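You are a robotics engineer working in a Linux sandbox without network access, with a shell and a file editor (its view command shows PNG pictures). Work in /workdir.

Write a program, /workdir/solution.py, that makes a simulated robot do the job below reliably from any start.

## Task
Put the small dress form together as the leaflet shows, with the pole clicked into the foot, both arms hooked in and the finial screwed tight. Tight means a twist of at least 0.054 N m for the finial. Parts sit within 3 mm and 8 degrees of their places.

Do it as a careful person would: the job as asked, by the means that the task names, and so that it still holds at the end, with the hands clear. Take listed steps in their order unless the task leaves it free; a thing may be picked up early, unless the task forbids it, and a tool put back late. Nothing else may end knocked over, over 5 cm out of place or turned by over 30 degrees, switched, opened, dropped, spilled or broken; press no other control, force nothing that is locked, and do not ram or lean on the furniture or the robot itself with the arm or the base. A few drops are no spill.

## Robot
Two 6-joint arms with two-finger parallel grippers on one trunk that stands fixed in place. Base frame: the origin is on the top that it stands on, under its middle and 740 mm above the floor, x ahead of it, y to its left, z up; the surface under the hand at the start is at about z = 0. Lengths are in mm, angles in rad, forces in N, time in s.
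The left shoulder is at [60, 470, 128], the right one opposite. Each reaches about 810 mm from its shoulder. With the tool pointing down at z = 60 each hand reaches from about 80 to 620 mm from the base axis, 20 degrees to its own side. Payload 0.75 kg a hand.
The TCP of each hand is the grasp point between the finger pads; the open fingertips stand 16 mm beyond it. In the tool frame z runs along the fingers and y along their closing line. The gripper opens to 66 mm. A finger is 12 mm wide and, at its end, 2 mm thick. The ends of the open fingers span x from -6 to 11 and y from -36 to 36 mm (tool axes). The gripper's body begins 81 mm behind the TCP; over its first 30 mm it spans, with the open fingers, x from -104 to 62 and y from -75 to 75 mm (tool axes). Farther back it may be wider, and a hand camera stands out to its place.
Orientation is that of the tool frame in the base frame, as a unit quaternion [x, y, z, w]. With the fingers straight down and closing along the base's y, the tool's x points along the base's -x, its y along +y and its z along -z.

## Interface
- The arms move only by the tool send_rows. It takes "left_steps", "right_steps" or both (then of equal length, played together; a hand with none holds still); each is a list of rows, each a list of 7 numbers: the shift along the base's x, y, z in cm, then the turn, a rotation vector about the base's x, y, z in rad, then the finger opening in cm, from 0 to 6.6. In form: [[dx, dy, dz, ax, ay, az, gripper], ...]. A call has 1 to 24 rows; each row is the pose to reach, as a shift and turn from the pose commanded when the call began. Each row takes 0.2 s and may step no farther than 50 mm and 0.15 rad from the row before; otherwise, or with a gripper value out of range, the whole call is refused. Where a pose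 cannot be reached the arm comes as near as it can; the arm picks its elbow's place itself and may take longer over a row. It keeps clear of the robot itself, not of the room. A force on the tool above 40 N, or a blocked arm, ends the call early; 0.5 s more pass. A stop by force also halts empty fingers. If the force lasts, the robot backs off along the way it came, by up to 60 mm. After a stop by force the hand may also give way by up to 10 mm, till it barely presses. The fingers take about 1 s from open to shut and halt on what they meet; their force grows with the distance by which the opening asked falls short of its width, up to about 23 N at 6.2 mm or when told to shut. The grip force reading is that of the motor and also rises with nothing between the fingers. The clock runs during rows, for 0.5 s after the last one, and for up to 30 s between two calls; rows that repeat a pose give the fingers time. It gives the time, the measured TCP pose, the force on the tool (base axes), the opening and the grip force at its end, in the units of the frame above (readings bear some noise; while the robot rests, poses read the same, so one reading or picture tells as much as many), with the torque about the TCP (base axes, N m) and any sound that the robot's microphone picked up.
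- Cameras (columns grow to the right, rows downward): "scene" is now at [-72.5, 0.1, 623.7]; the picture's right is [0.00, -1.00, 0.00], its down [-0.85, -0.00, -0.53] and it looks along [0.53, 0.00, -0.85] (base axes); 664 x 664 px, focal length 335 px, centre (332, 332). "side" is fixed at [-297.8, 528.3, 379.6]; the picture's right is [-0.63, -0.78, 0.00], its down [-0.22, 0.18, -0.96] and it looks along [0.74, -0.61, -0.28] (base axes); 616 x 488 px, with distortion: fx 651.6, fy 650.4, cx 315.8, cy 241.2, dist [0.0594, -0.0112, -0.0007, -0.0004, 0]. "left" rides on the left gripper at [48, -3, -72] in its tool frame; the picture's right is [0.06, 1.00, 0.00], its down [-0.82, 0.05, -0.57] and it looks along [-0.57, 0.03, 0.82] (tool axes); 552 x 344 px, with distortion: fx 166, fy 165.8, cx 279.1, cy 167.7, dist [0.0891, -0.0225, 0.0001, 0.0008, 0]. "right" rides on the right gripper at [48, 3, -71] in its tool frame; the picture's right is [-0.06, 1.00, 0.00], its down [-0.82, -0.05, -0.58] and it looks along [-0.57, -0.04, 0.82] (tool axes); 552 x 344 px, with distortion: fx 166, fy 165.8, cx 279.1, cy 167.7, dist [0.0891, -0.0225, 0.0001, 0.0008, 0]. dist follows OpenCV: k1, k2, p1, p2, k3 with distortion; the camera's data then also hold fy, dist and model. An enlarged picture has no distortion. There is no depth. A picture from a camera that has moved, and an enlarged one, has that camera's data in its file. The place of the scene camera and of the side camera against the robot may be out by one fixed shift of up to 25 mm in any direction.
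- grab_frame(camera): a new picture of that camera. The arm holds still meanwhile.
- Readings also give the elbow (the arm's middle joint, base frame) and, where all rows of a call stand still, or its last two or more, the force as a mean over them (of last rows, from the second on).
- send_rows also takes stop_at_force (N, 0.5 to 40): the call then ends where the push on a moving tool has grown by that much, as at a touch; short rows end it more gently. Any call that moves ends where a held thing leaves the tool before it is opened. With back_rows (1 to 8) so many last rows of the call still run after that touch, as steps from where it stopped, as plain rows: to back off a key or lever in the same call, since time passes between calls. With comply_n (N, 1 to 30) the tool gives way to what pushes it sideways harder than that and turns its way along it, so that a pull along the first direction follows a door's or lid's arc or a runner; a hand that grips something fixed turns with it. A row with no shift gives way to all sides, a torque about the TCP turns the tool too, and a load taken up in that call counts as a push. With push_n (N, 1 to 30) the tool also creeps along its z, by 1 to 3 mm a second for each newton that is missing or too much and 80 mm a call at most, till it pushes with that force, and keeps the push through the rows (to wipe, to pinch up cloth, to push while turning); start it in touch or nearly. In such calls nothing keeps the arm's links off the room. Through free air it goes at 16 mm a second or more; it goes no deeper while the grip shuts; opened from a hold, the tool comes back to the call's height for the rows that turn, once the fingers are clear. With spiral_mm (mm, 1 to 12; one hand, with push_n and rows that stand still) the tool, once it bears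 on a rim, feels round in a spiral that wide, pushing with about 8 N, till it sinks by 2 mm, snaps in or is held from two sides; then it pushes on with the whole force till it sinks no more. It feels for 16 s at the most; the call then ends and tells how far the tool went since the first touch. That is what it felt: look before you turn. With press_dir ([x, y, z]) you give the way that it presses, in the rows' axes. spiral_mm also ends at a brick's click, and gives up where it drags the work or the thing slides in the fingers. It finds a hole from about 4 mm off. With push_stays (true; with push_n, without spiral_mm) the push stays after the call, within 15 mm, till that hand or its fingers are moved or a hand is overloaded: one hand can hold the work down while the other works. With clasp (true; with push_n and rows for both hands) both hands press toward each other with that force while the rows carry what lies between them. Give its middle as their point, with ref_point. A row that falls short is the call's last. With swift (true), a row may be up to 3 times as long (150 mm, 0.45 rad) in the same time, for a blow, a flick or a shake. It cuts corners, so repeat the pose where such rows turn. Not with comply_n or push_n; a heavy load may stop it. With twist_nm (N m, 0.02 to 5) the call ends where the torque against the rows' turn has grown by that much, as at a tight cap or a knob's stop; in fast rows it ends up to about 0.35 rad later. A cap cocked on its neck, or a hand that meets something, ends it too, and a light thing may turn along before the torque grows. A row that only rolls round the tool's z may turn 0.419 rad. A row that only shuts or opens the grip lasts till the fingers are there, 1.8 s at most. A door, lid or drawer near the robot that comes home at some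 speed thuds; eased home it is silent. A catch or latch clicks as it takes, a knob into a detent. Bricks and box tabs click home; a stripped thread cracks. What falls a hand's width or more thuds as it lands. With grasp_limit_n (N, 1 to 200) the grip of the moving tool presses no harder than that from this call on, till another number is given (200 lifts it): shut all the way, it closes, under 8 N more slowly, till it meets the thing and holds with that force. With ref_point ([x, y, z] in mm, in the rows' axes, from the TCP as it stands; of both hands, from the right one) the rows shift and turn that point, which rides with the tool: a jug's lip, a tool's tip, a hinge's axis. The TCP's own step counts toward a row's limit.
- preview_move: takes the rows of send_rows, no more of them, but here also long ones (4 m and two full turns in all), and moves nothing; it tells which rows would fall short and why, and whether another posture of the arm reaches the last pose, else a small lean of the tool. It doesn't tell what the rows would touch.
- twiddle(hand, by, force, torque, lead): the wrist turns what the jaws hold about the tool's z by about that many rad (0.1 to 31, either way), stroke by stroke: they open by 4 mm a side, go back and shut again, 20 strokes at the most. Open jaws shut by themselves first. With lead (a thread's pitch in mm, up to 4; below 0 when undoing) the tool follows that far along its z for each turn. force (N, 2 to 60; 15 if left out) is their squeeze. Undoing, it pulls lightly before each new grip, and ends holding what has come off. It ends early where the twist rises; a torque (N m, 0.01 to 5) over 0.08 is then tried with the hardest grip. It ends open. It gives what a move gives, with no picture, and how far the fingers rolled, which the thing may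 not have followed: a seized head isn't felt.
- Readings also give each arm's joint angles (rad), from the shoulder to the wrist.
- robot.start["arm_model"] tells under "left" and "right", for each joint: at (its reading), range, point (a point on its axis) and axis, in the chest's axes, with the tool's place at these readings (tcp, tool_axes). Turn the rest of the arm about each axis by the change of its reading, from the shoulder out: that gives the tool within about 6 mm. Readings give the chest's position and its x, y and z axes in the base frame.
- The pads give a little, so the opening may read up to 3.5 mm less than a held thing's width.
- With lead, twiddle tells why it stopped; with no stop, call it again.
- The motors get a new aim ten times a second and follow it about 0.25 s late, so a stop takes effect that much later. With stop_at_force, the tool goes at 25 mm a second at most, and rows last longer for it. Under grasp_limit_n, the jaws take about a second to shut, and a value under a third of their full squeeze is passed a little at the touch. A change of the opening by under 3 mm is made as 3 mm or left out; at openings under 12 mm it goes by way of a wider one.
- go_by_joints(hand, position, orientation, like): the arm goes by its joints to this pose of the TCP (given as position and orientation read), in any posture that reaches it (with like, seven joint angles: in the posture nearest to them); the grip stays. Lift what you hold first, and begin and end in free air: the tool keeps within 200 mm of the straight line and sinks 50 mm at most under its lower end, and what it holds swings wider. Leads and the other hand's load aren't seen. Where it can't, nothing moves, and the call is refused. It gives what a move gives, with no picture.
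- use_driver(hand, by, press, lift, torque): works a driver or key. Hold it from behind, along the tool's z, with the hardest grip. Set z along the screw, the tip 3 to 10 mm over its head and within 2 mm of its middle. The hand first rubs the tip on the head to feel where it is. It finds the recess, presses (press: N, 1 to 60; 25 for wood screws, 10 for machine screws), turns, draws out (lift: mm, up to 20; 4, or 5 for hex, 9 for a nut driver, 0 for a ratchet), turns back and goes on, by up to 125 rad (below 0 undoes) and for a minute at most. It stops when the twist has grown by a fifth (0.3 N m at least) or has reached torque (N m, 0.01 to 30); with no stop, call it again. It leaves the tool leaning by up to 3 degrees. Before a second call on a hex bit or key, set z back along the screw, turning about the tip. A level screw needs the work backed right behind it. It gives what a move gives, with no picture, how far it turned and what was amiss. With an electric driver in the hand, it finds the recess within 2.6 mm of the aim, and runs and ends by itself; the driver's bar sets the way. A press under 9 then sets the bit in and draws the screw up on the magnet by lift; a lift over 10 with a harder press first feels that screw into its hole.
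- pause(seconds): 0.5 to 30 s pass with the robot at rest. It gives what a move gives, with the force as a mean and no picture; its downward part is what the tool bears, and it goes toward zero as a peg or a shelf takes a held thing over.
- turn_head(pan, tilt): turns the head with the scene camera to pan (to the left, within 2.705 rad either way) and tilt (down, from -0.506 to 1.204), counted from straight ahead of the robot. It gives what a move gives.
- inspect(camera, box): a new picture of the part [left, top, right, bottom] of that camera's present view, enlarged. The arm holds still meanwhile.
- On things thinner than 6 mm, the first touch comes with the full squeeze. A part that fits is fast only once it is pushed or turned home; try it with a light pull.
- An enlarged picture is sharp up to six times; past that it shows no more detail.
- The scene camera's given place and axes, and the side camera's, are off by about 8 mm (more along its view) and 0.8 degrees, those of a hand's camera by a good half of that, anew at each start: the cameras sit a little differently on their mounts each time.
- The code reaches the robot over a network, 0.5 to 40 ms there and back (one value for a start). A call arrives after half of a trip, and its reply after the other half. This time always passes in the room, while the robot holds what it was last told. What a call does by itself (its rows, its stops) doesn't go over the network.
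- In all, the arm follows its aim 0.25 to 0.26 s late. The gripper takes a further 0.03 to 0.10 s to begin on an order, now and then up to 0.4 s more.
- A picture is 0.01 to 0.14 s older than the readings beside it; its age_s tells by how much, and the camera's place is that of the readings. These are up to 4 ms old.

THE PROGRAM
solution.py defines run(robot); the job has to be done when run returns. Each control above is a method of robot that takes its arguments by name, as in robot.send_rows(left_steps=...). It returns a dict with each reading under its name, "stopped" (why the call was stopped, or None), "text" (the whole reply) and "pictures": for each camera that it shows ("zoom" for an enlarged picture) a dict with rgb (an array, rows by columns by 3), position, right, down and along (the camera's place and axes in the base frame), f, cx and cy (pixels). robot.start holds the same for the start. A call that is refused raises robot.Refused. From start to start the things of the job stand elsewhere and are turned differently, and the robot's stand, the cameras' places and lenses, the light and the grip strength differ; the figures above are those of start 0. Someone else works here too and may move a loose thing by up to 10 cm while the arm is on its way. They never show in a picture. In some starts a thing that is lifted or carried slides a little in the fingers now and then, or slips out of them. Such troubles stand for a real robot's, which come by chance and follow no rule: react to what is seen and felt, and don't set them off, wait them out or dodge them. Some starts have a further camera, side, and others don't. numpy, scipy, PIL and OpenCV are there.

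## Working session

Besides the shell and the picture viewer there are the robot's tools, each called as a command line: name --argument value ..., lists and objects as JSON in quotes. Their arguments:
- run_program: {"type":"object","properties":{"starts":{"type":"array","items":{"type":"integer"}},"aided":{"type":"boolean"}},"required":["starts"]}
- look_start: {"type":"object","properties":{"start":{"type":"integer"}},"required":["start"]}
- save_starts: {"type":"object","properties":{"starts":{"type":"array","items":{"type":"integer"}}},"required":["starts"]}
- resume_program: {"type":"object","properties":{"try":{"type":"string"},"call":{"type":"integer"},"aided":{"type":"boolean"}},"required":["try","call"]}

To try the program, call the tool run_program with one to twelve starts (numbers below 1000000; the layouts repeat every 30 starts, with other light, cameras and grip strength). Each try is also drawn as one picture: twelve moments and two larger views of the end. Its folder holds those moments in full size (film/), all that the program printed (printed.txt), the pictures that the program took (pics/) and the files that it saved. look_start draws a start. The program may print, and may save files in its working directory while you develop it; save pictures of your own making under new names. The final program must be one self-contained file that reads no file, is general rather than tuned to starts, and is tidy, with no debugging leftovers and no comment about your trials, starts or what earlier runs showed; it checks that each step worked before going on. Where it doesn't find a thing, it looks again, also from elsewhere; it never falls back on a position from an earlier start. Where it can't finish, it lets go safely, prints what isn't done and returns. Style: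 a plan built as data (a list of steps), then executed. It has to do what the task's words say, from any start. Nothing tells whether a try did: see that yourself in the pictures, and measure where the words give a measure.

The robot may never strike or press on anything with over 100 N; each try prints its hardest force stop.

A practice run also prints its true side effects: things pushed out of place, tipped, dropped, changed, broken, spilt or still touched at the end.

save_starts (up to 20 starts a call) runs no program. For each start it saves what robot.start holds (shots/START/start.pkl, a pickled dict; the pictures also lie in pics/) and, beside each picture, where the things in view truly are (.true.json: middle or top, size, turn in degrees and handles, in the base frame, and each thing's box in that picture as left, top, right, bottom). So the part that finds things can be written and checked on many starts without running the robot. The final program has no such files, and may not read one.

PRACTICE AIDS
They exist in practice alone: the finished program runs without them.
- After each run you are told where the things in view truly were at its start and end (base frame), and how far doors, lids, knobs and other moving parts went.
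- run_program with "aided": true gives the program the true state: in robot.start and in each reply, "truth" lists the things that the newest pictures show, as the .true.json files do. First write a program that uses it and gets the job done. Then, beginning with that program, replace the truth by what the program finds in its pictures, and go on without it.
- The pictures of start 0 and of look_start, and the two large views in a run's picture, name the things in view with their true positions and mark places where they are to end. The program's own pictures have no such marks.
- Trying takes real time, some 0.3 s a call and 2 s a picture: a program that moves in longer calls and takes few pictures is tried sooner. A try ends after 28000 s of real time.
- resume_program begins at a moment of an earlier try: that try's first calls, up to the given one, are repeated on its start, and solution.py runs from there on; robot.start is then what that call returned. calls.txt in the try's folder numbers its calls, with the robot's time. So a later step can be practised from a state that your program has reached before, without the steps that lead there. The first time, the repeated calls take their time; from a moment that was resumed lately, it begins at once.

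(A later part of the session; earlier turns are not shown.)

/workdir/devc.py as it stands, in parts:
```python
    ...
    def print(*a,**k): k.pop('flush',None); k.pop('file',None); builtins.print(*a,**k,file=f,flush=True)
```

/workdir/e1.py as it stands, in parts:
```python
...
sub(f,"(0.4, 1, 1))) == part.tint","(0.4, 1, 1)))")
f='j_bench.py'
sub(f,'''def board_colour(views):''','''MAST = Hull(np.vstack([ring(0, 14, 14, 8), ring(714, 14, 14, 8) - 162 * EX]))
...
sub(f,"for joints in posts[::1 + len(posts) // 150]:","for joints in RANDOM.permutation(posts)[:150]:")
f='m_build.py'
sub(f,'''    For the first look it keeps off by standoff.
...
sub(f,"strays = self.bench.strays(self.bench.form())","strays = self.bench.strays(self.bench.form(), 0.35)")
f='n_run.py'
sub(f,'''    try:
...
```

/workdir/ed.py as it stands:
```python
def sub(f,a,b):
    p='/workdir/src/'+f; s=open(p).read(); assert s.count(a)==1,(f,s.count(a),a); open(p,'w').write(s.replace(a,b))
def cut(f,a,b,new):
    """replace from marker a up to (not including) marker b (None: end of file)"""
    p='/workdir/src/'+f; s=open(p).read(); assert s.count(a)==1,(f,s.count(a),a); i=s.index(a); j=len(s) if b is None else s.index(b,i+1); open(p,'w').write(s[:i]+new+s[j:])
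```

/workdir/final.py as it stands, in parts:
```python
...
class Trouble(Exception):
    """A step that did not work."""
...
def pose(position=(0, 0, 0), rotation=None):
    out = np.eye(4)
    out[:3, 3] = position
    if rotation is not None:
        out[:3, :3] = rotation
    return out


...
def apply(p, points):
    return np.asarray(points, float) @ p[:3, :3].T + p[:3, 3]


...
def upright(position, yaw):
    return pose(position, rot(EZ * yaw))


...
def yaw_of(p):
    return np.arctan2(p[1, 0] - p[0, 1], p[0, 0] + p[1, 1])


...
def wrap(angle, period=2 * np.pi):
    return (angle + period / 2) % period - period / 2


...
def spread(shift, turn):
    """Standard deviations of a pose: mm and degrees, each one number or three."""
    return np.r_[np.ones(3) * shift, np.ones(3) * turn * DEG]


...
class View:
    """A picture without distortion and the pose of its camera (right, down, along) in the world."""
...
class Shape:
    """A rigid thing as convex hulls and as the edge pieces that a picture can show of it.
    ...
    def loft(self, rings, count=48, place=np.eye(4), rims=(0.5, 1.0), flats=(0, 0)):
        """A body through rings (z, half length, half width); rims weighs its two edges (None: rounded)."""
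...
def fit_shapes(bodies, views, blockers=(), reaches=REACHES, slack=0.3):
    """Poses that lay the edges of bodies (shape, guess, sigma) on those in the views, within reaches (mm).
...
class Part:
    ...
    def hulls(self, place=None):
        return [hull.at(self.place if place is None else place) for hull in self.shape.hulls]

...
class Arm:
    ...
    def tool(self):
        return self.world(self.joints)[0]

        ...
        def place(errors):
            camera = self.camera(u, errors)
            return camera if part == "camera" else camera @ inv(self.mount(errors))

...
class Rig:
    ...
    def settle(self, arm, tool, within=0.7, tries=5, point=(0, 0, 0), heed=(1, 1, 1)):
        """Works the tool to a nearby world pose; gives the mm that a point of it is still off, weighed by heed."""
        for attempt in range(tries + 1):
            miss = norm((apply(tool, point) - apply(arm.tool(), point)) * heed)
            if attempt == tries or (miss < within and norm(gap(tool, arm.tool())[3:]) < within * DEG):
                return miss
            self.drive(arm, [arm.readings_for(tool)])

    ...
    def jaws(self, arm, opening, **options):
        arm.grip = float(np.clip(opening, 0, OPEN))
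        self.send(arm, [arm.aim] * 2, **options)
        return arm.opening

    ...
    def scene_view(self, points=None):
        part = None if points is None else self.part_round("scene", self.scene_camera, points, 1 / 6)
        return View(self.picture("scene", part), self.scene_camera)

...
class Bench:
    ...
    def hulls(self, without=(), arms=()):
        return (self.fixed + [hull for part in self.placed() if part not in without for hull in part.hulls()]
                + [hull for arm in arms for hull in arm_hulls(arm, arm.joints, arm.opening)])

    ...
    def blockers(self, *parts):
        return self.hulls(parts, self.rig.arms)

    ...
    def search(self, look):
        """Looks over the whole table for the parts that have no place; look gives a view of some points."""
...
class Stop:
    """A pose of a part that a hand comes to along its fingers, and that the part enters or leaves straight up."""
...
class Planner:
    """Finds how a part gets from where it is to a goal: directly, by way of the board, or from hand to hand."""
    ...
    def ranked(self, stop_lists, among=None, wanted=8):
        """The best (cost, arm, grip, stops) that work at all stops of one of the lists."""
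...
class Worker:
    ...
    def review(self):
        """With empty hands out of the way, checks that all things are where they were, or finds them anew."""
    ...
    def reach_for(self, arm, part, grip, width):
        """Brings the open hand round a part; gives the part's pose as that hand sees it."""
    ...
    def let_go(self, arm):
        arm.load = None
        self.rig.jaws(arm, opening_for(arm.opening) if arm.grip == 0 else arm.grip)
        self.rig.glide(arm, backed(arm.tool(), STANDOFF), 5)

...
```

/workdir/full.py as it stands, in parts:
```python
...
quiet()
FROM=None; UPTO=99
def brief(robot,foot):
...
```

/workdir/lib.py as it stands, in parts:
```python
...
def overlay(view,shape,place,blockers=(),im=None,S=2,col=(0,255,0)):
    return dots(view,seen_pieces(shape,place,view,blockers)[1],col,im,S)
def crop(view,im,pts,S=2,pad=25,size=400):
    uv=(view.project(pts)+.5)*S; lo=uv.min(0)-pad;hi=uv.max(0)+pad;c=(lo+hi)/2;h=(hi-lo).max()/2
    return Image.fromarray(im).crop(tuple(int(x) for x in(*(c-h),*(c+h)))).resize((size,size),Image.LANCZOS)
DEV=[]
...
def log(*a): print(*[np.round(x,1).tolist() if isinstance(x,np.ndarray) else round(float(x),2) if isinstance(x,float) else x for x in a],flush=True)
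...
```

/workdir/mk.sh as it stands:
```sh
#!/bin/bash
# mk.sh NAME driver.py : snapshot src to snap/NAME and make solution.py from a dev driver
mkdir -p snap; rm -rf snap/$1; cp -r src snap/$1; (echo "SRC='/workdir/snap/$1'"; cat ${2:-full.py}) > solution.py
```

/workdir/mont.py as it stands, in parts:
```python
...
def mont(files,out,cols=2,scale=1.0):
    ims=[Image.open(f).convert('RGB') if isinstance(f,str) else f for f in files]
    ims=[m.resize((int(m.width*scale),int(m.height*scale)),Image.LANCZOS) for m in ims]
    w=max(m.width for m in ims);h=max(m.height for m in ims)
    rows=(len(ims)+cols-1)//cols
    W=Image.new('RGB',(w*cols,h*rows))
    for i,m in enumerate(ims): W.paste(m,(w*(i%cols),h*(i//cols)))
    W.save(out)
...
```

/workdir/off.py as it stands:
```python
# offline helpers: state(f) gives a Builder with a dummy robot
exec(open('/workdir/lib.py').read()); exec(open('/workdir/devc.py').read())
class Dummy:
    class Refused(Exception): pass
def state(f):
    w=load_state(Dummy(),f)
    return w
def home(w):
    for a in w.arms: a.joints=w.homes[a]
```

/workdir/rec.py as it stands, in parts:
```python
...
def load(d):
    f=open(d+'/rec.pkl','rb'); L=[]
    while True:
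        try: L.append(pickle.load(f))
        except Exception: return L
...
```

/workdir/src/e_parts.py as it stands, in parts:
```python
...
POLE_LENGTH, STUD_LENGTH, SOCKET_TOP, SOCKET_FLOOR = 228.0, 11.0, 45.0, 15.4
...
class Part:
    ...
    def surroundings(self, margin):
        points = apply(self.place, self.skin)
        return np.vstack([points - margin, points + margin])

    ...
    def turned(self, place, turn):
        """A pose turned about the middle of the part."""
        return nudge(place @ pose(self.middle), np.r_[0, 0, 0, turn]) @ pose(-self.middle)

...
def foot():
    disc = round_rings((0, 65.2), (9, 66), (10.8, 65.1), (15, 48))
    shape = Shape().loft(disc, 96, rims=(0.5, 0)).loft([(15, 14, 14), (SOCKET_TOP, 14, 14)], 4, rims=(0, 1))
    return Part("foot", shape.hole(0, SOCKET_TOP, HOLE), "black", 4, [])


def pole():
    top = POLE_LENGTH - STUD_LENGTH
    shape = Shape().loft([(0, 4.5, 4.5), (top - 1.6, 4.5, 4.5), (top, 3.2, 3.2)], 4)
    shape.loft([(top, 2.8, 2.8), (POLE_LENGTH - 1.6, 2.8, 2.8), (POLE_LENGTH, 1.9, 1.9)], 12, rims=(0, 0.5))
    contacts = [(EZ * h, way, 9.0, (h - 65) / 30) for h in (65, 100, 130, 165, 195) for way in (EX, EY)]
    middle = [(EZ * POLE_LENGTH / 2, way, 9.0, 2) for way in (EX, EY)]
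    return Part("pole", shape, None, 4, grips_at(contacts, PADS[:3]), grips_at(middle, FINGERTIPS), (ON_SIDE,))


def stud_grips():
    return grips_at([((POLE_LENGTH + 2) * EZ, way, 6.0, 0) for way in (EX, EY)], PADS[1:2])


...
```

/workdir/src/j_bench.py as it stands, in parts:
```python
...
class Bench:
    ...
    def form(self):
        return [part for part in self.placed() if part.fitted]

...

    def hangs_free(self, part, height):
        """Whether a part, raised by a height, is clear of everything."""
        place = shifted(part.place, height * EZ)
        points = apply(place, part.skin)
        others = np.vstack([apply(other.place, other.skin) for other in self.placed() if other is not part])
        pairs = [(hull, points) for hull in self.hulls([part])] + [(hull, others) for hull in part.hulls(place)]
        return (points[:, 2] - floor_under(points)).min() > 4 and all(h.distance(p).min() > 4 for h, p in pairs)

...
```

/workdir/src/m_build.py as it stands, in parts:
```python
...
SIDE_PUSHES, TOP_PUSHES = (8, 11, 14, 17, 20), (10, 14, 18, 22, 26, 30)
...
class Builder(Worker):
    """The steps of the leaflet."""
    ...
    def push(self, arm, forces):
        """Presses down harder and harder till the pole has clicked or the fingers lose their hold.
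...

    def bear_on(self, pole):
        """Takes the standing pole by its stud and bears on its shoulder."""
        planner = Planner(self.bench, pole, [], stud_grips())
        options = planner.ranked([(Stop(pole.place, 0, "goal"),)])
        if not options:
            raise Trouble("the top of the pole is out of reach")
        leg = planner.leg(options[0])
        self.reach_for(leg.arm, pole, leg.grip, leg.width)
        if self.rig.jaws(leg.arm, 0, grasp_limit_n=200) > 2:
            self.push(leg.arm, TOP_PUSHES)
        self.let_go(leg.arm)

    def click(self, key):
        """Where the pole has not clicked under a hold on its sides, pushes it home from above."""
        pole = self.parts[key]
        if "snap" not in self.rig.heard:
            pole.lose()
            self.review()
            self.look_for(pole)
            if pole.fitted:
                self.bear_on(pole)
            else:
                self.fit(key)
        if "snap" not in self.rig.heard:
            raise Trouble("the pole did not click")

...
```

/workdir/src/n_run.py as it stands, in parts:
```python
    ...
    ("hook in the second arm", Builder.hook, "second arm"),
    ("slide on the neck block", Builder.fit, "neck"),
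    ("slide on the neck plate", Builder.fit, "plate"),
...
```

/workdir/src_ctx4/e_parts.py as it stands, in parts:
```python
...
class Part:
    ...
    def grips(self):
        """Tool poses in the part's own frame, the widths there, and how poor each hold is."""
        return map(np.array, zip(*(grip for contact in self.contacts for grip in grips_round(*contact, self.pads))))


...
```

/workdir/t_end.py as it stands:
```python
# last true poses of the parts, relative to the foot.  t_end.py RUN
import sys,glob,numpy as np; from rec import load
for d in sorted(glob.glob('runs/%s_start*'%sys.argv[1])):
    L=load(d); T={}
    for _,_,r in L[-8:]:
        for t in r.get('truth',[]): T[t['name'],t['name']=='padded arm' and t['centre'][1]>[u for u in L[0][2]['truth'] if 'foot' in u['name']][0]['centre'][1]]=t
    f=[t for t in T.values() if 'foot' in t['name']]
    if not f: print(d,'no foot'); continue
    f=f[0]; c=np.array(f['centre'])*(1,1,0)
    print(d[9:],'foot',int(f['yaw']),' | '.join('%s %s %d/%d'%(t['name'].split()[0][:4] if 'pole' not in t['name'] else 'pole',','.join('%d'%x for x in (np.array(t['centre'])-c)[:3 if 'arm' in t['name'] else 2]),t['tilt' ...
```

```bash
cd /workdir; export OMP_NUM_THREADS=1 OPENBLAS_NUM_THREADS=1; cat > t_fy.py <<'E'
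import pickle,glob,numpy as np
for d in sorted(glob.glob('runs/03[45]_start*')):
    out=[]
    for n in range(4,19):
        try: p=pickle.load(open(d+'/p%d.state'%n,'rb'))['places']['foot'][0]
        except Exception: continue
        out.append((np.degrees(np.arctan2(p[1,0],p[0,0]))+45)%90-45)
    print(d[5:],np.round(out,1))
E
python3 t_fy.py
```

```text
034_start10 [ 1.5  0.5  0.5  0.1  0.2 -0.1  0.6  0.6  0.6  0.5  0.6  1.   0.9  0.8
  0.5]
034_start102 [ 0.1 -0.  -0.   0.8  1.1  0.3  0.3  0.6  0.6  0.6  0.6  1.2  1.2  1.2
  0.8]
034_start107 [1.8 0.6 0.6 0.  0.4 0.4 0.4 0.2 0.3 0.5 0.8 0.5 0.5 0.5 0.2]
034_start111 [ 0.  -0.5 -0.5  0.5  0.4 -0.3 -0.4 -0.6 -0.6 -0.5 -0.6 -0.6 -0.6 -0.4
 -0.5]
034_start114 [ 1.8 -0.2 -0.2  0.1  0.6  1.   1.   1.2  1.3  1.2]
034_start119 [ 1.9  0.2  0.2 -0.   0.7  0.6  0.4  0.3  0.3]
034_start13 [ 1.7  0.3  0.3  0.1  0.3 -0.1  0.3  0.   0.1  0.4  0.5  1.1  1.2  0.6
  0.5]
034_start20 [-0.5 -0.  -0.  -0.1  0.  -0.3 -0.5 -0.5 -0.4 -0.6 -0.8 -1.1 -1.2 -1.2
 -1. ]
034_start8 [ 0.7 -0.1 -0.1  0.1  0.2  0.1  0.5  0.8]
034_start96 [ 0.1 -0.3 -0.3 -0.5 -1.  -1.1 -0.3 -0.4 -0.4 -0.3  0.1  0.2  0.1 -0.1
 -0.4]
035_start114 [ 1.9  0.6  0.6  0.   0.5  0.   0.2  0.3  0.4  0.1 -1.4 -0.8 -1.  -1.1
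 -1.1]
035_start119 [ 1.9  0.3  0.3 -0.1  0.6  0.5  0.8  0.7  0.5  0.4 -0.3 -0.4 -0.5 -0.5
 -0.4]
035_start120 [-0.7  0.1  0.1 -0.2 -0.3 -1.  -0.5 -0.6 -1.  -1.2 -1.  -0.7 -0.9 -0.8
 -1.7]
035_start121 [-0.  -1.  -1.  -0.5 -0.5 -0.7 -0.7 -0.6 -0.5 -0.7 -0.6 -0.3 -0.2 -0.1
  0.5]
035_start123 [ 0.5  0.2  0.2 -0.2 -0.1 -0.8 -0.6 -0.1 -0.2 -0.1 -0.3 -0.3 -0.3 -0.3
 -0.3]
035_start129 [ 0.4 -0.1 -0.1  0.4  0.5 -0.1 -0.2 -0.3  0.1  0.4  0.4  0.2  0.2  0.3
  0.1]
035_start134 [-0.2  0.1  0.1 -0.5 -0.3 -0.6 -0.5 -0.7 -0.1  0.3  0.2  0.   0.3  0.1
 -0.7]
035_start135 [ 0.1 -0.3 -0.3 -0.   0.4  0.5  0.4  0.5  0.4  0.5  1.   0.9  0.9  0.9
 -0.2]
035_start142 [1.6 0.2 0.2 0.7 1.1 0.5 0.3 0.7 0.9 1.1 0.8 1.1 1.  1.  0.8]
035_start146 [ 0.3  0.1  0.1 -0.   0.8  0.4  0.1  0.1  0.2  0.3  0.1 -0.2  0.1  0.1
 -0.1]
035_start147 [ 0.6  0.2  0.2  0.   0.5 -0.1 -0.1  0.2  0.1  0.1  0.3  0.4  0.3  0.3
  0.1]
035_start8 [ 0.8  0.   0.  -0.   0.7  1.2  1.4  1.2  1.   0.9  0.5  0.7  0.8  0.5
  0.4]
```

View /workdir/m2.png

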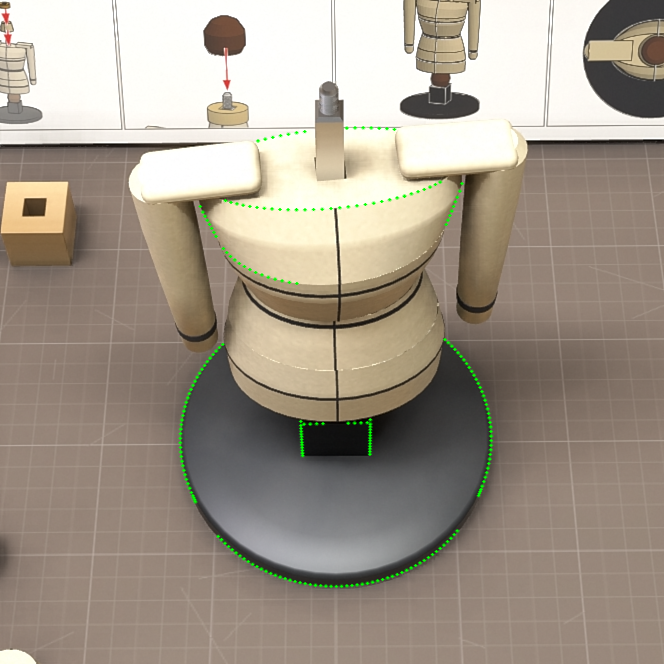

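```bash
cd /workdir; export OMP_NUM_THREADS=1 OPENBLAS_NUM_THREADS=1; rm -rf src_ctx11; cp -r src src_ctx11; python3 - <<'E'
from ed import *
sub('e_parts.py',"(SOCKET_TOP, 14, 14)], 4, rims=(0, 1))","(SOCKET_TOP, 14, 14)], 4, rims=(1, 1))")
E
python3 t_skew.py
```

```text
114 f 1755 foot true 0.0 kept 0.1 fit 1.2 0.28 | shoulder true -2.0 kept -0.2 fit -2.1 0.24 0.66 arms -1.4 -1.5
119 f 1759 foot true 0.0 kept 0.4 fit 1.2 0.26 | shoulder true -1.0 kept 0.4 fit -1.3 0.3 0.59 arms -2.4 -2.0
120 f 1767 foot true 0.0 kept -1.2 fit -0.7 0.3 | shoulder true -1.0 kept -0.9 fit -0.9 0.38 0.71 arms -0.7 -0.8
121 f 1698 foot true 0.0 kept -0.7 fit -0.3 0.31 | shoulder true -5.0 kept -5.2 fit -5.1 0.43 0.6 arms -3.8 -4.9
123 f 1587 foot true 0.0 kept -0.1 fit 1.0 0.25 | shoulder true 0.0 kept 0.1 fit -0.1 0.35 0.47 arms 0.8 0.1
129 f 1844 foot true 0.0 kept 0.4 fit 0.8 0.26 | shoulder true 0.0 kept 0.4 fit -0.3 0.39 0.53 arms -1.2 -0.3
134 f 1610 foot true 0.0 kept 0.3 fit -0.1 0.27 | shoulder true 0.0 kept 0.9 fit 0.3 0.41 0.62 arms 2.5 1.4
135 f 1632 foot true 0.0 kept 0.5 fit 1.0 0.26 | shoulder true 6.0 kept 5.0 fit 5.6 0.32 0.56 arms 7.0 6.7
142 f 1877 foot true 0.0 kept 1.1 fit 1.4 0.26 | shoulder true 1.0 kept 1.7 fit 1.5 0.3 0.59 arms 2.1 2.1
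146 f 1843 foot true 0.0 kept 0.3 fit 0.9 0.23 | shoulder true -1.0 kept -0.5 fit -1.0 0.31 0.6 arms 0.0 -0.4
147 f 1820 foot true 0.0 kept 0.1 fit 0.7 0.24 | shoulder true 0.0 kept -0.6 fit -0.0 0.34 0.39 arms 0.1 -0.3
8 f 1833 foot true 0.0 kept 0.9 fit 0.9 0.24 | shoulder true 0.0 kept 1.0 fit 0.3 0.19 0.7 arms -0.3 -0.5
```

```bash
cd /workdir; export OMP_NUM_THREADS=1 OPENBLAS_NUM_THREADS=1; diff -r src src_ctx11; cat > t_skew2.py <<'E'
exec(open('/workdir/off.py').read())
import re,os
ims=[]
for d in sorted(glob.glob('runs/035_start*')):
    name=d[5:]; L=load(d)
    call=int(re.search(r'STATE p13 call (\d+)',open(d+'/log.txt').read())[1])
    w=state(name+'/p13'); home(w)
    n=next(n for n in range(call+1,len(L)) if L[n][0]=='inspect' and L[n][1]['camera']=='scene')
    zooms=sorted(glob.glob(d+'/pics/*_zoom.png'),key=lambda f:int(os.path.basename(f).split('_')[0]))
    k=sum('zoom' in r.get('pictures',{}) for _,_,r in L[:n])
    p=dict(L[n][2]['pictures']['zoom']); p['rgb']=np.array(Image.open(zooms[k]).convert('RGB'))
    view=View(p,w.rig.scene_camera); ft=w.parts['foot']
    Y=lambda p: round(wrap(yaw_of(p),np.pi/2)/DEG,1)
    sock=Shape().loft([(15,14,14),(SOCKET_TOP,14,14)],4,rims=(1,0))
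    ff=fit_shapes([(sock,ft.place,spread([2,2,.1],[.1,.1,3]))],[view],w.bench.blockers(ft))[0]
    print(name[9:],'kept',Y(ft.place),'fit',Y(ff.place),round(ff.sigma[5]/DEG,2),round(ff.share,2),gap(ff.place,ft.place)[:3])
    im=overlay(view,sock,ff.place,w.bench.blockers(ft),None,2); ims.append(crop(view,im,apply(ft.place,sock.hulls[0].corners),2,20,300))
mont(ims,'m1.png',4,1)
E
python3 t_skew2.py
```

```text
diff -r src/e_parts.py src_ctx11/e_parts.py
113c113
<     shape = Shape().loft(disc, 96, rims=(0.5, 0)).loft([(15, 14, 14), (SOCKET_TOP, 14, 14)], 4, rims=(1, 1))
---
>     shape = Shape().loft(disc, 96, rims=(0.5, 0)).loft([(15, 14, 14), (SOCKET_TOP, 14, 14)], 4, rims=(0, 1))
114 kept 0.1 fit -0.3 0.44 1.0 [-0.02 -0.3  -0.  ]
119 kept 0.4 fit -0.2 0.44 1.0 [ 0.16 -0.2   0.  ]
120 kept -1.2 fit -0.6 0.38 0.81 [ 0.58 -0.2   0.  ]
121 kept -0.7 fit -1.7 0.35 0.85 [ 0.6 -0.5 -0. ]
123 kept -0.1 fit -0.2 0.47 0.96 [ 0.83  0.33 -0.  ]
129 kept 0.4 fit 0.1 0.29 0.94 [0.26 0.28 0.  ]
134 kept 0.3 fit -1.6 0.36 0.94 [ 0.27 -0.17 -0.  ]
135 kept 0.5 fit -0.2 0.47 0.85 [ 0.68 -0.19 -0.  ]
142 kept 1.1 fit 0.2 0.44 1.0 [ 0.17 -0.06  0.  ]
146 kept 0.3 fit 0.1 0.44 0.97 [ 0.13 -0.35 -0.  ]
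147 kept 0.1 fit -0.0 0.43 0.92 [ 0.59  0.1  -0.  ]
8 kept 0.9 fit 0.0 0.42 0.97 [ 0.41 -0.36 -0.01]
```

View /workdir/m1.png

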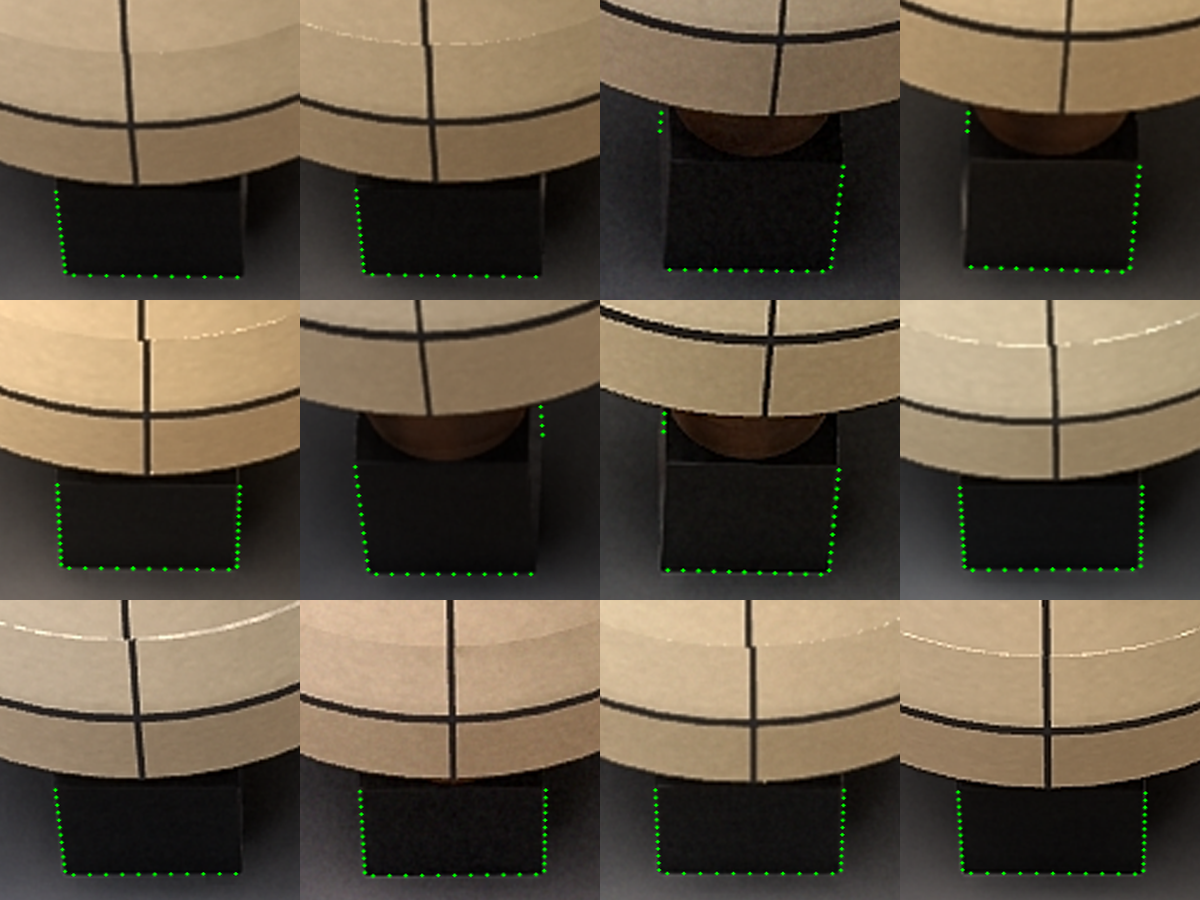

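```bash
cd /workdir; export OMP_NUM_THREADS=1 OPENBLAS_NUM_THREADS=1; cp src_ctx11/e_parts.py src/e_parts.py; sed -i 's/sock=Shape().loft(\[(15,14,14),(SOCKET_TOP,14,14)\],4,rims=(1,0))/sock=Shape().hole(0,15,28)/; s/sock.hulls\[0\].corners/sock.pieces[:,:3]/' t_skew2.py; sed -i 's/sock=Shape().hole(0,15,28)/sock=Shape().loft([(15,14,14),(16,14,14)],4,rims=(1,0))/' t_skew2.py; python3 t_skew2.py
```

```text
114 kept 0.1 fit -0.3 0.44 1.0 [-0.02 -0.3  -0.  ]
119 kept 0.4 fit -0.2 0.44 1.0 [ 0.16 -0.16  0.  ]
120 kept -1.2 fit -0.7 0.47 0.97 [ 0.58 -0.12  0.  ]
121 kept -0.7 fit -0.2 0.56 0.92 [0.61 0.23 0.  ]
123 kept -0.1 fit -0.2 0.48 1.0 [ 0.81  0.38 -0.  ]
129 kept 0.4 fit 0.2 0.45 0.96 [ 0.26  0.31 -0.  ]
134 kept 0.3 fit 0.1 0.55 0.92 [ 0.28 -0.91  0.  ]
135 kept 0.5 fit -0.2 0.47 1.0 [ 0.67  0.03 -0.  ]
142 kept 1.1 fit 0.2 0.44 1.0 [ 0.17 -0.05  0.  ]
146 kept 0.3 fit 0.1 0.44 1.0 [ 0.13 -0.26 -0.  ]
147 kept 0.1 fit -0.1 0.43 1.0 [ 0.57  0.22 -0.  ]
8 kept 0.9 fit 0.0 0.42 1.0 [ 0.39 -0.28 -0.  ]
```

```bash
cd /workdir; export OMP_NUM_THREADS=1 OPENBLAS_NUM_THREADS=1; diff -r src src_ctx11 && python3 - <<'E'
from ed import *
sub('e_parts.py','''def pole():
''','''def socket_rim():
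    """The edge where the socket meets the disc, which tells best how the foot is turned."""
    return Shape().loft([(15, 14, 14), (16, 14, 14)], 4, rims=(1, 0))


def pole():
''')
sub('j_bench.py','''    def hangs_free(self, part, height):
''','''    def swing(self, shoulder, yaw):
        """Notes a new turn of the shoulder block about the pole; the padded arms go with it."""
        axis = shoulder.place[:3, 3]
        for part in self.form():
            if part is shoulder or part.name == "padded arm":
                part.place = upright(axis, wrap(yaw - yaw_of(part.place), np.pi)) @ pose(-axis) @ part.place

    def skew(self, shoulder):
        """Measures by how much the shoulder block stands turned against the foot."""
        yaws = []
        for part, shape in ((self.parts["foot"], socket_rim()), (shoulder, shoulder.shape)):
            view = self.rig.scene_view(part.surroundings(5))
            body = (shape, part.place, spread([2, 2, 0.2], [0.2, 0.2, 4]))
            yaws.append(yaw_of(fit_shapes([body], [view], self.blockers(part))[0].place))
        self.swing(shoulder, yaws[1])
        log("skew", wrap(np.array(yaws), np.pi / 2) / DEG)  # DEV
        return wrap(yaws[1] - yaws[0], np.pi / 2)

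    def hangs_free(self, part, height):
''')
cut('m_build.py','''    def bear_on(self, pole):''','''    def click(self, key):''','''    def hold(self, part, grips, force):
        """Grips a part where it is on the form; gives the arm."""
        planner = Planner(self.bench, part, [], grips)
        options = planner.ranked([(Stop(part.place, 0, "goal"),)])
        if not options:
            raise Trouble(f"the {part.name} is out of reach")
        leg = planner.leg(options[0])
        self.reach_for(leg.arm, part, leg.grip, leg.width)
        if self.rig.jaws(leg.arm, 0, grasp_limit_n=force) < 2:
            raise Trouble(f"the fingers did not get the {part.name}")
        return leg.arm

    def square(self, key):
        """Turns the shoulder block back to the middle of its play on the pole, so that the arms hang true."""
        shoulder = self.parts[key]
        for _ in range(3):
            self.review()
            skew = self.bench.skew(shoulder)
            if abs(skew) < 1.5 * DEG:
                return
            axis, yaw = shoulder.place[:3, 3], yaw_of(shoulder.place)
            arm = self.hold(shoulder, shoulder.grips, 8)
            self.rig.settle(arm, upright(axis, -skew) @ pose(-axis) @ arm.tool(), 0.6, 4)
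            self.let_go(arm)
            self.bench.swing(shoulder, yaw - skew)

''')
sub('m_build.py','''        """Where the pole has not clicked under a hold on its sides, pushes it home from above."""''','''        """Where the pole has not clicked under a hold on its sides, takes it by its stud and pushes it home."""''')
sub('m_build.py','''                self.bear_on(pole)
''','''                arm = self.hold(pole, stud_grips(), 200)
                self.push(arm, TOP_PUSHES)
                self.let_go(arm)
''')
sub('n_run.py','''    ("slide on the neck block"''','''    ("set the shoulders square", Builder.square, "shoulder"),
    ("slide on the neck block"''')
E
cat ed.py; sed -n '/def hook/,/def stroke/p' src/m_build.py
cat > t_hold.py <<'E'
exec(open('/workdir/off.py').read())
for d in sorted(glob.glob('runs/03[45]_start*/p13.state')):
    w=state(d[5:-6]); home(w); sh=w.parts['shoulder']; t=time.time()
    pl=Planner(w.bench,sh,[],sh.grips); o=pl.ranked([(Stop(sh.place,0,'goal'),)])
    print(d[5:17],w.foot0,len(o),*( [round(o[0][0],1),o[0][1].side,(sh.place@pl.grips[o[0][2]])[:3,2],pl.grips[o[0][2]][:3,3]] if o else []),round(time.time()-t,1))
E
python3 t_hold.py
```

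```text
def sub(f,a,b):
    p='/workdir/src/'+f; s=open(p).read(); assert s.count(a)==1,(f,s.count(a),a); open(p,'w').write(s.replace(a,b))
def cut(f,a,b,new):
    """replace from marker a up to (not including) marker b (None: end of file)"""
    p='/workdir/src/'+f; s=open(p).read(); assert s.count(a)==1,(f,s.count(a),a); i=s.index(a); j=len(s) if b is None else s.index(b,i+1); open(p,'w').write(s[:i]+new+s[j:])
    def hook(self, key):
        """Hooks in a padded arm: the one beyond the foot first, since it can reach one side only."""
        loose = [k for k, part in self.parts.items() if part.name == "padded arm" and not part.fitted]
        rank = {k: (self.holder(self.parts[k]) is not None, self.parts[k].place is not None and
                    self.parts[k].centre()[0] > 0) for k in loose}
        self.fit(max(loose, key=rank.get))

    def hold(self, part, grips, force):
        """Grips a part where it is on the form; gives the arm."""
        planner = Planner(self.bench, part, [], grips)
        options = planner.ranked([(Stop(part.place, 0, "goal"),)])
        if not options:
            raise Trouble(f"the {part.name} is out of reach")
        leg = planner.leg(options[0])
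        self.reach_for(leg.arm, part, leg.grip, leg.width)
        if self.rig.jaws(leg.arm, 0, grasp_limit_n=force) < 2:
            raise Trouble(f"the fingers did not get the {part.name}")
        return leg.arm

    def square(self, key):
        """Turns the shoulder block back to the middle of its play on the pole, so that the arms hang true."""
        shoulder = self.parts[key]
        for _ in range(3):
            self.review()
            skew = self.bench.skew(shoulder)
            if abs(skew) < 1.5 * DEG:
                return
            axis, yaw = shoulder.place[:3, 3], yaw_of(shoulder.place)
            arm = self.hold(shoulder, shoulder.grips, 8)
            self.rig.settle(arm, upright(axis, -skew) @ pose(-axis) @ arm.tool(), 0.6, 4)
            self.let_go(arm)
            self.bench.swing(shoulder, yaw - skew)

    def click(self, key):
        """Where the pole has not clicked under a hold on its sides, takes it by its stud and pushes it home."""
        pole = self.parts[key]
        if "snap" not in self.rig.heard:
            pole.lose()
            self.review()
            self.look_for(pole)
            if pole.fitted:
                arm = self.hold(pole, stud_grips(), 200)
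                self.push(arm, TOP_PUSHES)
                self.let_go(arm)
            else:
                self.fit(key)
        if "snap" not in self.rig.heard:
            raise Trouble("the pole did not click")

    def stroke(self, arm, tools, squeeze, stops=1):
034_start10/ [230.  10.   0.] 9 1.1 left [ 0.   -0.64 -0.77] [ 3.1  -0.   27.14] 0.1
034_start102 [330.  10.   0.] 20 1.0 left [ 0.01 -0.71 -0.71] [-3.89  0.   26.84] 0.1
034_start107 [230.  10.   0.] 11 1.1 right [-0.01  0.71 -0.71] [ 3.89 -0.   26.84] 0.1
034_start111 [280.  10.   0.] 13 1.0 left [-0.02 -0.71 -0.71] [ 3.89 -0.   26.84] 0.1
034_start114 [230.  10.   0.] 8 1.1 left [ 0.   -0.64 -0.77] [-3.1   0.   27.14] 0.1
034_start13/ [230.  10.   0.] 8 1.1 left [ 0.   -0.64 -0.77] [-3.1   0.   27.14] 0.1
034_start20/ [330. -40.   0.] 20 1.0 right [ 0.01  0.71 -0.71] [ 3.89 -0.   26.84] 0.1
034_start96/ [380. -40.   0.] 26 0.9 left [-0.   -0.77 -0.64] [ 4.64 -0.   26.47] 0.1
035_start114 [230.  10.   0.] 8 1.1 left [-0.   -0.64 -0.77] [-3.1   0.   27.14] 0.1
035_start119 [230.  10.   0.] 12 1.1 left [ 0.01 -0.64 -0.77] [-3.1   0.   27.14] 0.1
035_start120 [380. -40.   0.] 26 0.9 left [-0.01 -0.76 -0.64] [ 4.64 -0.   26.47] 0.1
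035_start121 [380. -40.   0.] 26 0.9 left [-0.07 -0.76 -0.64] [ 4.64 -0.   26.47] 0.1
035_start123 [230.  10.   0.] 10 1.1 left [ 0.   -0.64 -0.77] [ 3.1  -0.   27.14] 0.1
035_start129 [380.  60.   0.] 26 0.9 left [ 0.01 -0.77 -0.64] [ 4.64 -0.   26.47] 0.1
035_start134 [380. -40.   0.] 25 0.9 left [ 0.01 -0.76 -0.64] [-4.64  0.   26.47] 0.1
035_start135 [230.  10.   0.] 9 1.0 right [-0.06  0.71 -0.71] [ 3.89 -0.   26.84] 0.1
035_start142 [230.  10.   0.] 9 1.1 left [ 0.02 -0.64 -0.77] [-3.1   0.   27.14] 0.1
035_start146 [230.  10.   0.] 11 1.0 left [-0.01 -0.71 -0.71] [ 3.89 -0.   26.84] 0.1
035_start147 [230.  10.   0.] 14 1.2 right [ 0.01  0.71 -0.71] [ 3.89 -0.   26.84] 0.1
035_start8/p [230.  10.   0.] 13 1.2 left [ 0.01 -0.71 -0.71] [ 3.89 -0.   26.84] 0.1
```

```bash
cd /workdir; export OMP_NUM_THREADS=1 OPENBLAS_NUM_THREADS=1; grep -h "STATE p13" runs/035_start135/log.txt runs/035_start121/log.txt; python3 - <<'E'
s=open('/workdir/full.py').read()
s=s.replace("FROM=None; UPTO=99","FROM=None; UPTO=99; AMONG=[]")
s=s.replace("    first=0\n","""    first=0; global FROM
    for f,step in AMONG:
        c=pickle.load(open('/workdir/runs/'+f+'.state','rb'))['call']
        if abs(load('/workdir/runs/'+f.split('/')[0])[c][2]['clock']-robot.start['clock'])<3: FROM=(f,step)
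""")
open('/workdir/full.py','w').write(s)
open('/workdir/exp14.py','w').write(s.replace("UPTO=99; AMONG=[]","UPTO=14; AMONG=[('035_start135/p13',13),('035_start121/p13',13)]"))
from rec import load
import re
for d in('035_start135','035_start121'):
    c=int(re.search(r'STATE p13 call (\d+)',open('runs/%s/log.txt'%d).read())[1]); print(c,load('runs/'+d)[c][2]['clock'])
E
./mk.sh 036 exp14.py; head -12 solution.py
```

```text
[f71]STATE p13 call 656
[f69]STATE p13 call 656
SRC='/workdir/snap/036'
exec(open('/workdir/lib.py').read()); exec(open('/workdir/devc.py').read()); DUMP.append(1)
import traceback
quiet()
FROM=None; UPTO=14; AMONG=[('035_start135/p13',13),('035_start121/p13',13)]
def brief(robot,foot):
    return [(t['name'][:8],(np.array(t['centre'])-foot).astype(int).tolist(),t['tilt'],int(t['yaw'])) for t in robot.truth.values()]
def trouble_hook(w,step):
    log('TROUBLE in',step[0],'call',w.rig.robot.n); log(brief(w.rig.robot,w.foot0)); save_state(w,'t%d'%w.rig.robot.n)
def run(robot):
    first=0; global FROM
    for f,step in AMONG:Traceback (most recent call last):
  File "<stdin>", line 13, in <module>
KeyError: 'clock'
```

```bash
cd /workdir; export OMP_NUM_THREADS=1 OPENBLAS_NUM_THREADS=1; python3 - <<'E'
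from rec import load
for d in('035_start135','035_start121'):
    L=load('runs/'+d)
    for c in (653,654,655,656): print(c,L[c][0],[k for k in L[c][2] if k!='truth'][:8],L[c][2].get('clock'))
E
sed -n 654,658p runs/035_start135/calls.txt | cut -c1-150;  sed -n 654,658p runs/035_start121/calls.txt | cut -c1-150
```

```text
653 send_rows ['stopped', 'text', 'clock', 'left_position', 'left_orientation', 'left_contact_force', 'left_torque', 'left_gripper_width'] 877.0
654 inspect ['stopped', 'text', '2.27 times; it has an f, cx and cy of its own', 'pictures'] None
655 inspect ['stopped', 'text', '6.00 times; it has an f, cx and cy of its own', 'pictures'] None
656 inspect ['stopped', 'text', '4.10 times; it has an f, cx and cy of its own', 'pictures'] None
653 send_rows ['stopped', 'text', 'clock', 'left_position', 'left_orientation', 'left_contact_force', 'left_torque', 'left_gripper_width'] 915.2
654 inspect ['stopped', 'text', '2.15 times; it has an f, cx and cy of its own', 'pictures'] None
655 inspect ['stopped', 'text', '6.00 times; it has an f, cx and cy of its own', 'pictures'] None
656 inspect ['stopped', 'text', '5.23 times; it has an f, cx and cy of its own', 'pictures'] None
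654 877.0 s inspect
655 877.0 s inspect
656 877.0 s inspect
657 882.4 s send_rows
658 884.4 s send_rows
654 915.2 s inspect
655 915.2 s inspect
656 915.3 s inspect
657 920.8 s send_rows
658 922.9 s send_rows
```

```bash
cd /workdir; python3 - <<'E'
for f in('full.py','exp14.py'):
    s=open(f).read()
    s=s.replace("load('/workdir/runs/'+f.split('/')[0])[c][2]['clock']","[r['clock'] for _,_,r in load('/workdir/runs/'+f.split('/')[0])[:c+1] if 'clock' in r][-1]")
    open(f,'w').write(s)
E
./mk.sh 036 exp14.py
```

```text
(no output)
```

resume_program --try "035_start135" --call 653 --aided true

```text
start 135: the program ran to its end; ended at 920 s after 31 calls; force stops 0; side effects: none; picture: runs/036_start135/film.png
truly, at the start (base frame, mm): wooden stem middle [120.0, -115.0, 24.0], turned -90.0 degrees; hip block middle [134.0, 312.0, 28.0], turned 127.0 degrees; waist block middle [312.0, -201.0, 23.0], turned -82.0 degrees; chest block middle [139.0, -236.0, 26.0], turned 22.0 degrees; shoulder block middle [264.0, 304.0, 23.0], turned -80.0 degrees; neck block middle [120.0, 135.0, 20.0], turned -90.0 degrees; neck plate middle [154.0, -161.0, 14.0], turned 100.0 degrees; padded arm middle [130.0, 8.0, 17.0], turned 0.0 degrees; padded arm middle [316.0, 12.0, 17.0], turned -180.0 degrees; square pole middle [335.0, 145.0, 123.0], turned -90.0 degrees; finial middle [177.0, 161.0, 22.0], turned -52.0 degrees; leaflet middle [484.0, 10.0, 142.0], turned -90.0 degrees; brown project board middle [320.0, 10.0, 19.0], turned -90.0 degrees; dress form foot middle [230.0, 10.0, 32.0], turned -90.0 degrees
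truly, at the end (base frame, mm): wooden stem middle [230.0, 10.0, 69.0], turned -3.0 degrees; hip block middle [230.0, 10.0, 103.0], turned -93.0 degrees; waist block middle [230.0, 10.0, 136.0], turned -93.0 degrees; chest block middle [230.0, 10.0, 166.0], turned 90.0 degrees; shoulder block middle [230.0, 10.0, 197.0], turned 89.0 degrees; neck block middle [120.0, 135.0, 20.0], turned -90.0 degrees; neck plate middle [154.0, -161.0, 14.0], turned 100.0 degrees; padded arm middle [231.0, 51.0, 163.0], turned 89.0 degrees; padded arm middle [230.0, -31.0, 162.0], turned -91.0 degrees; square pole middle [230.0, 10.0, 138.0], turned -180.0 degrees; finial middle [177.0, 161.0, 22.0], turned -52.0 degrees
DONE
```

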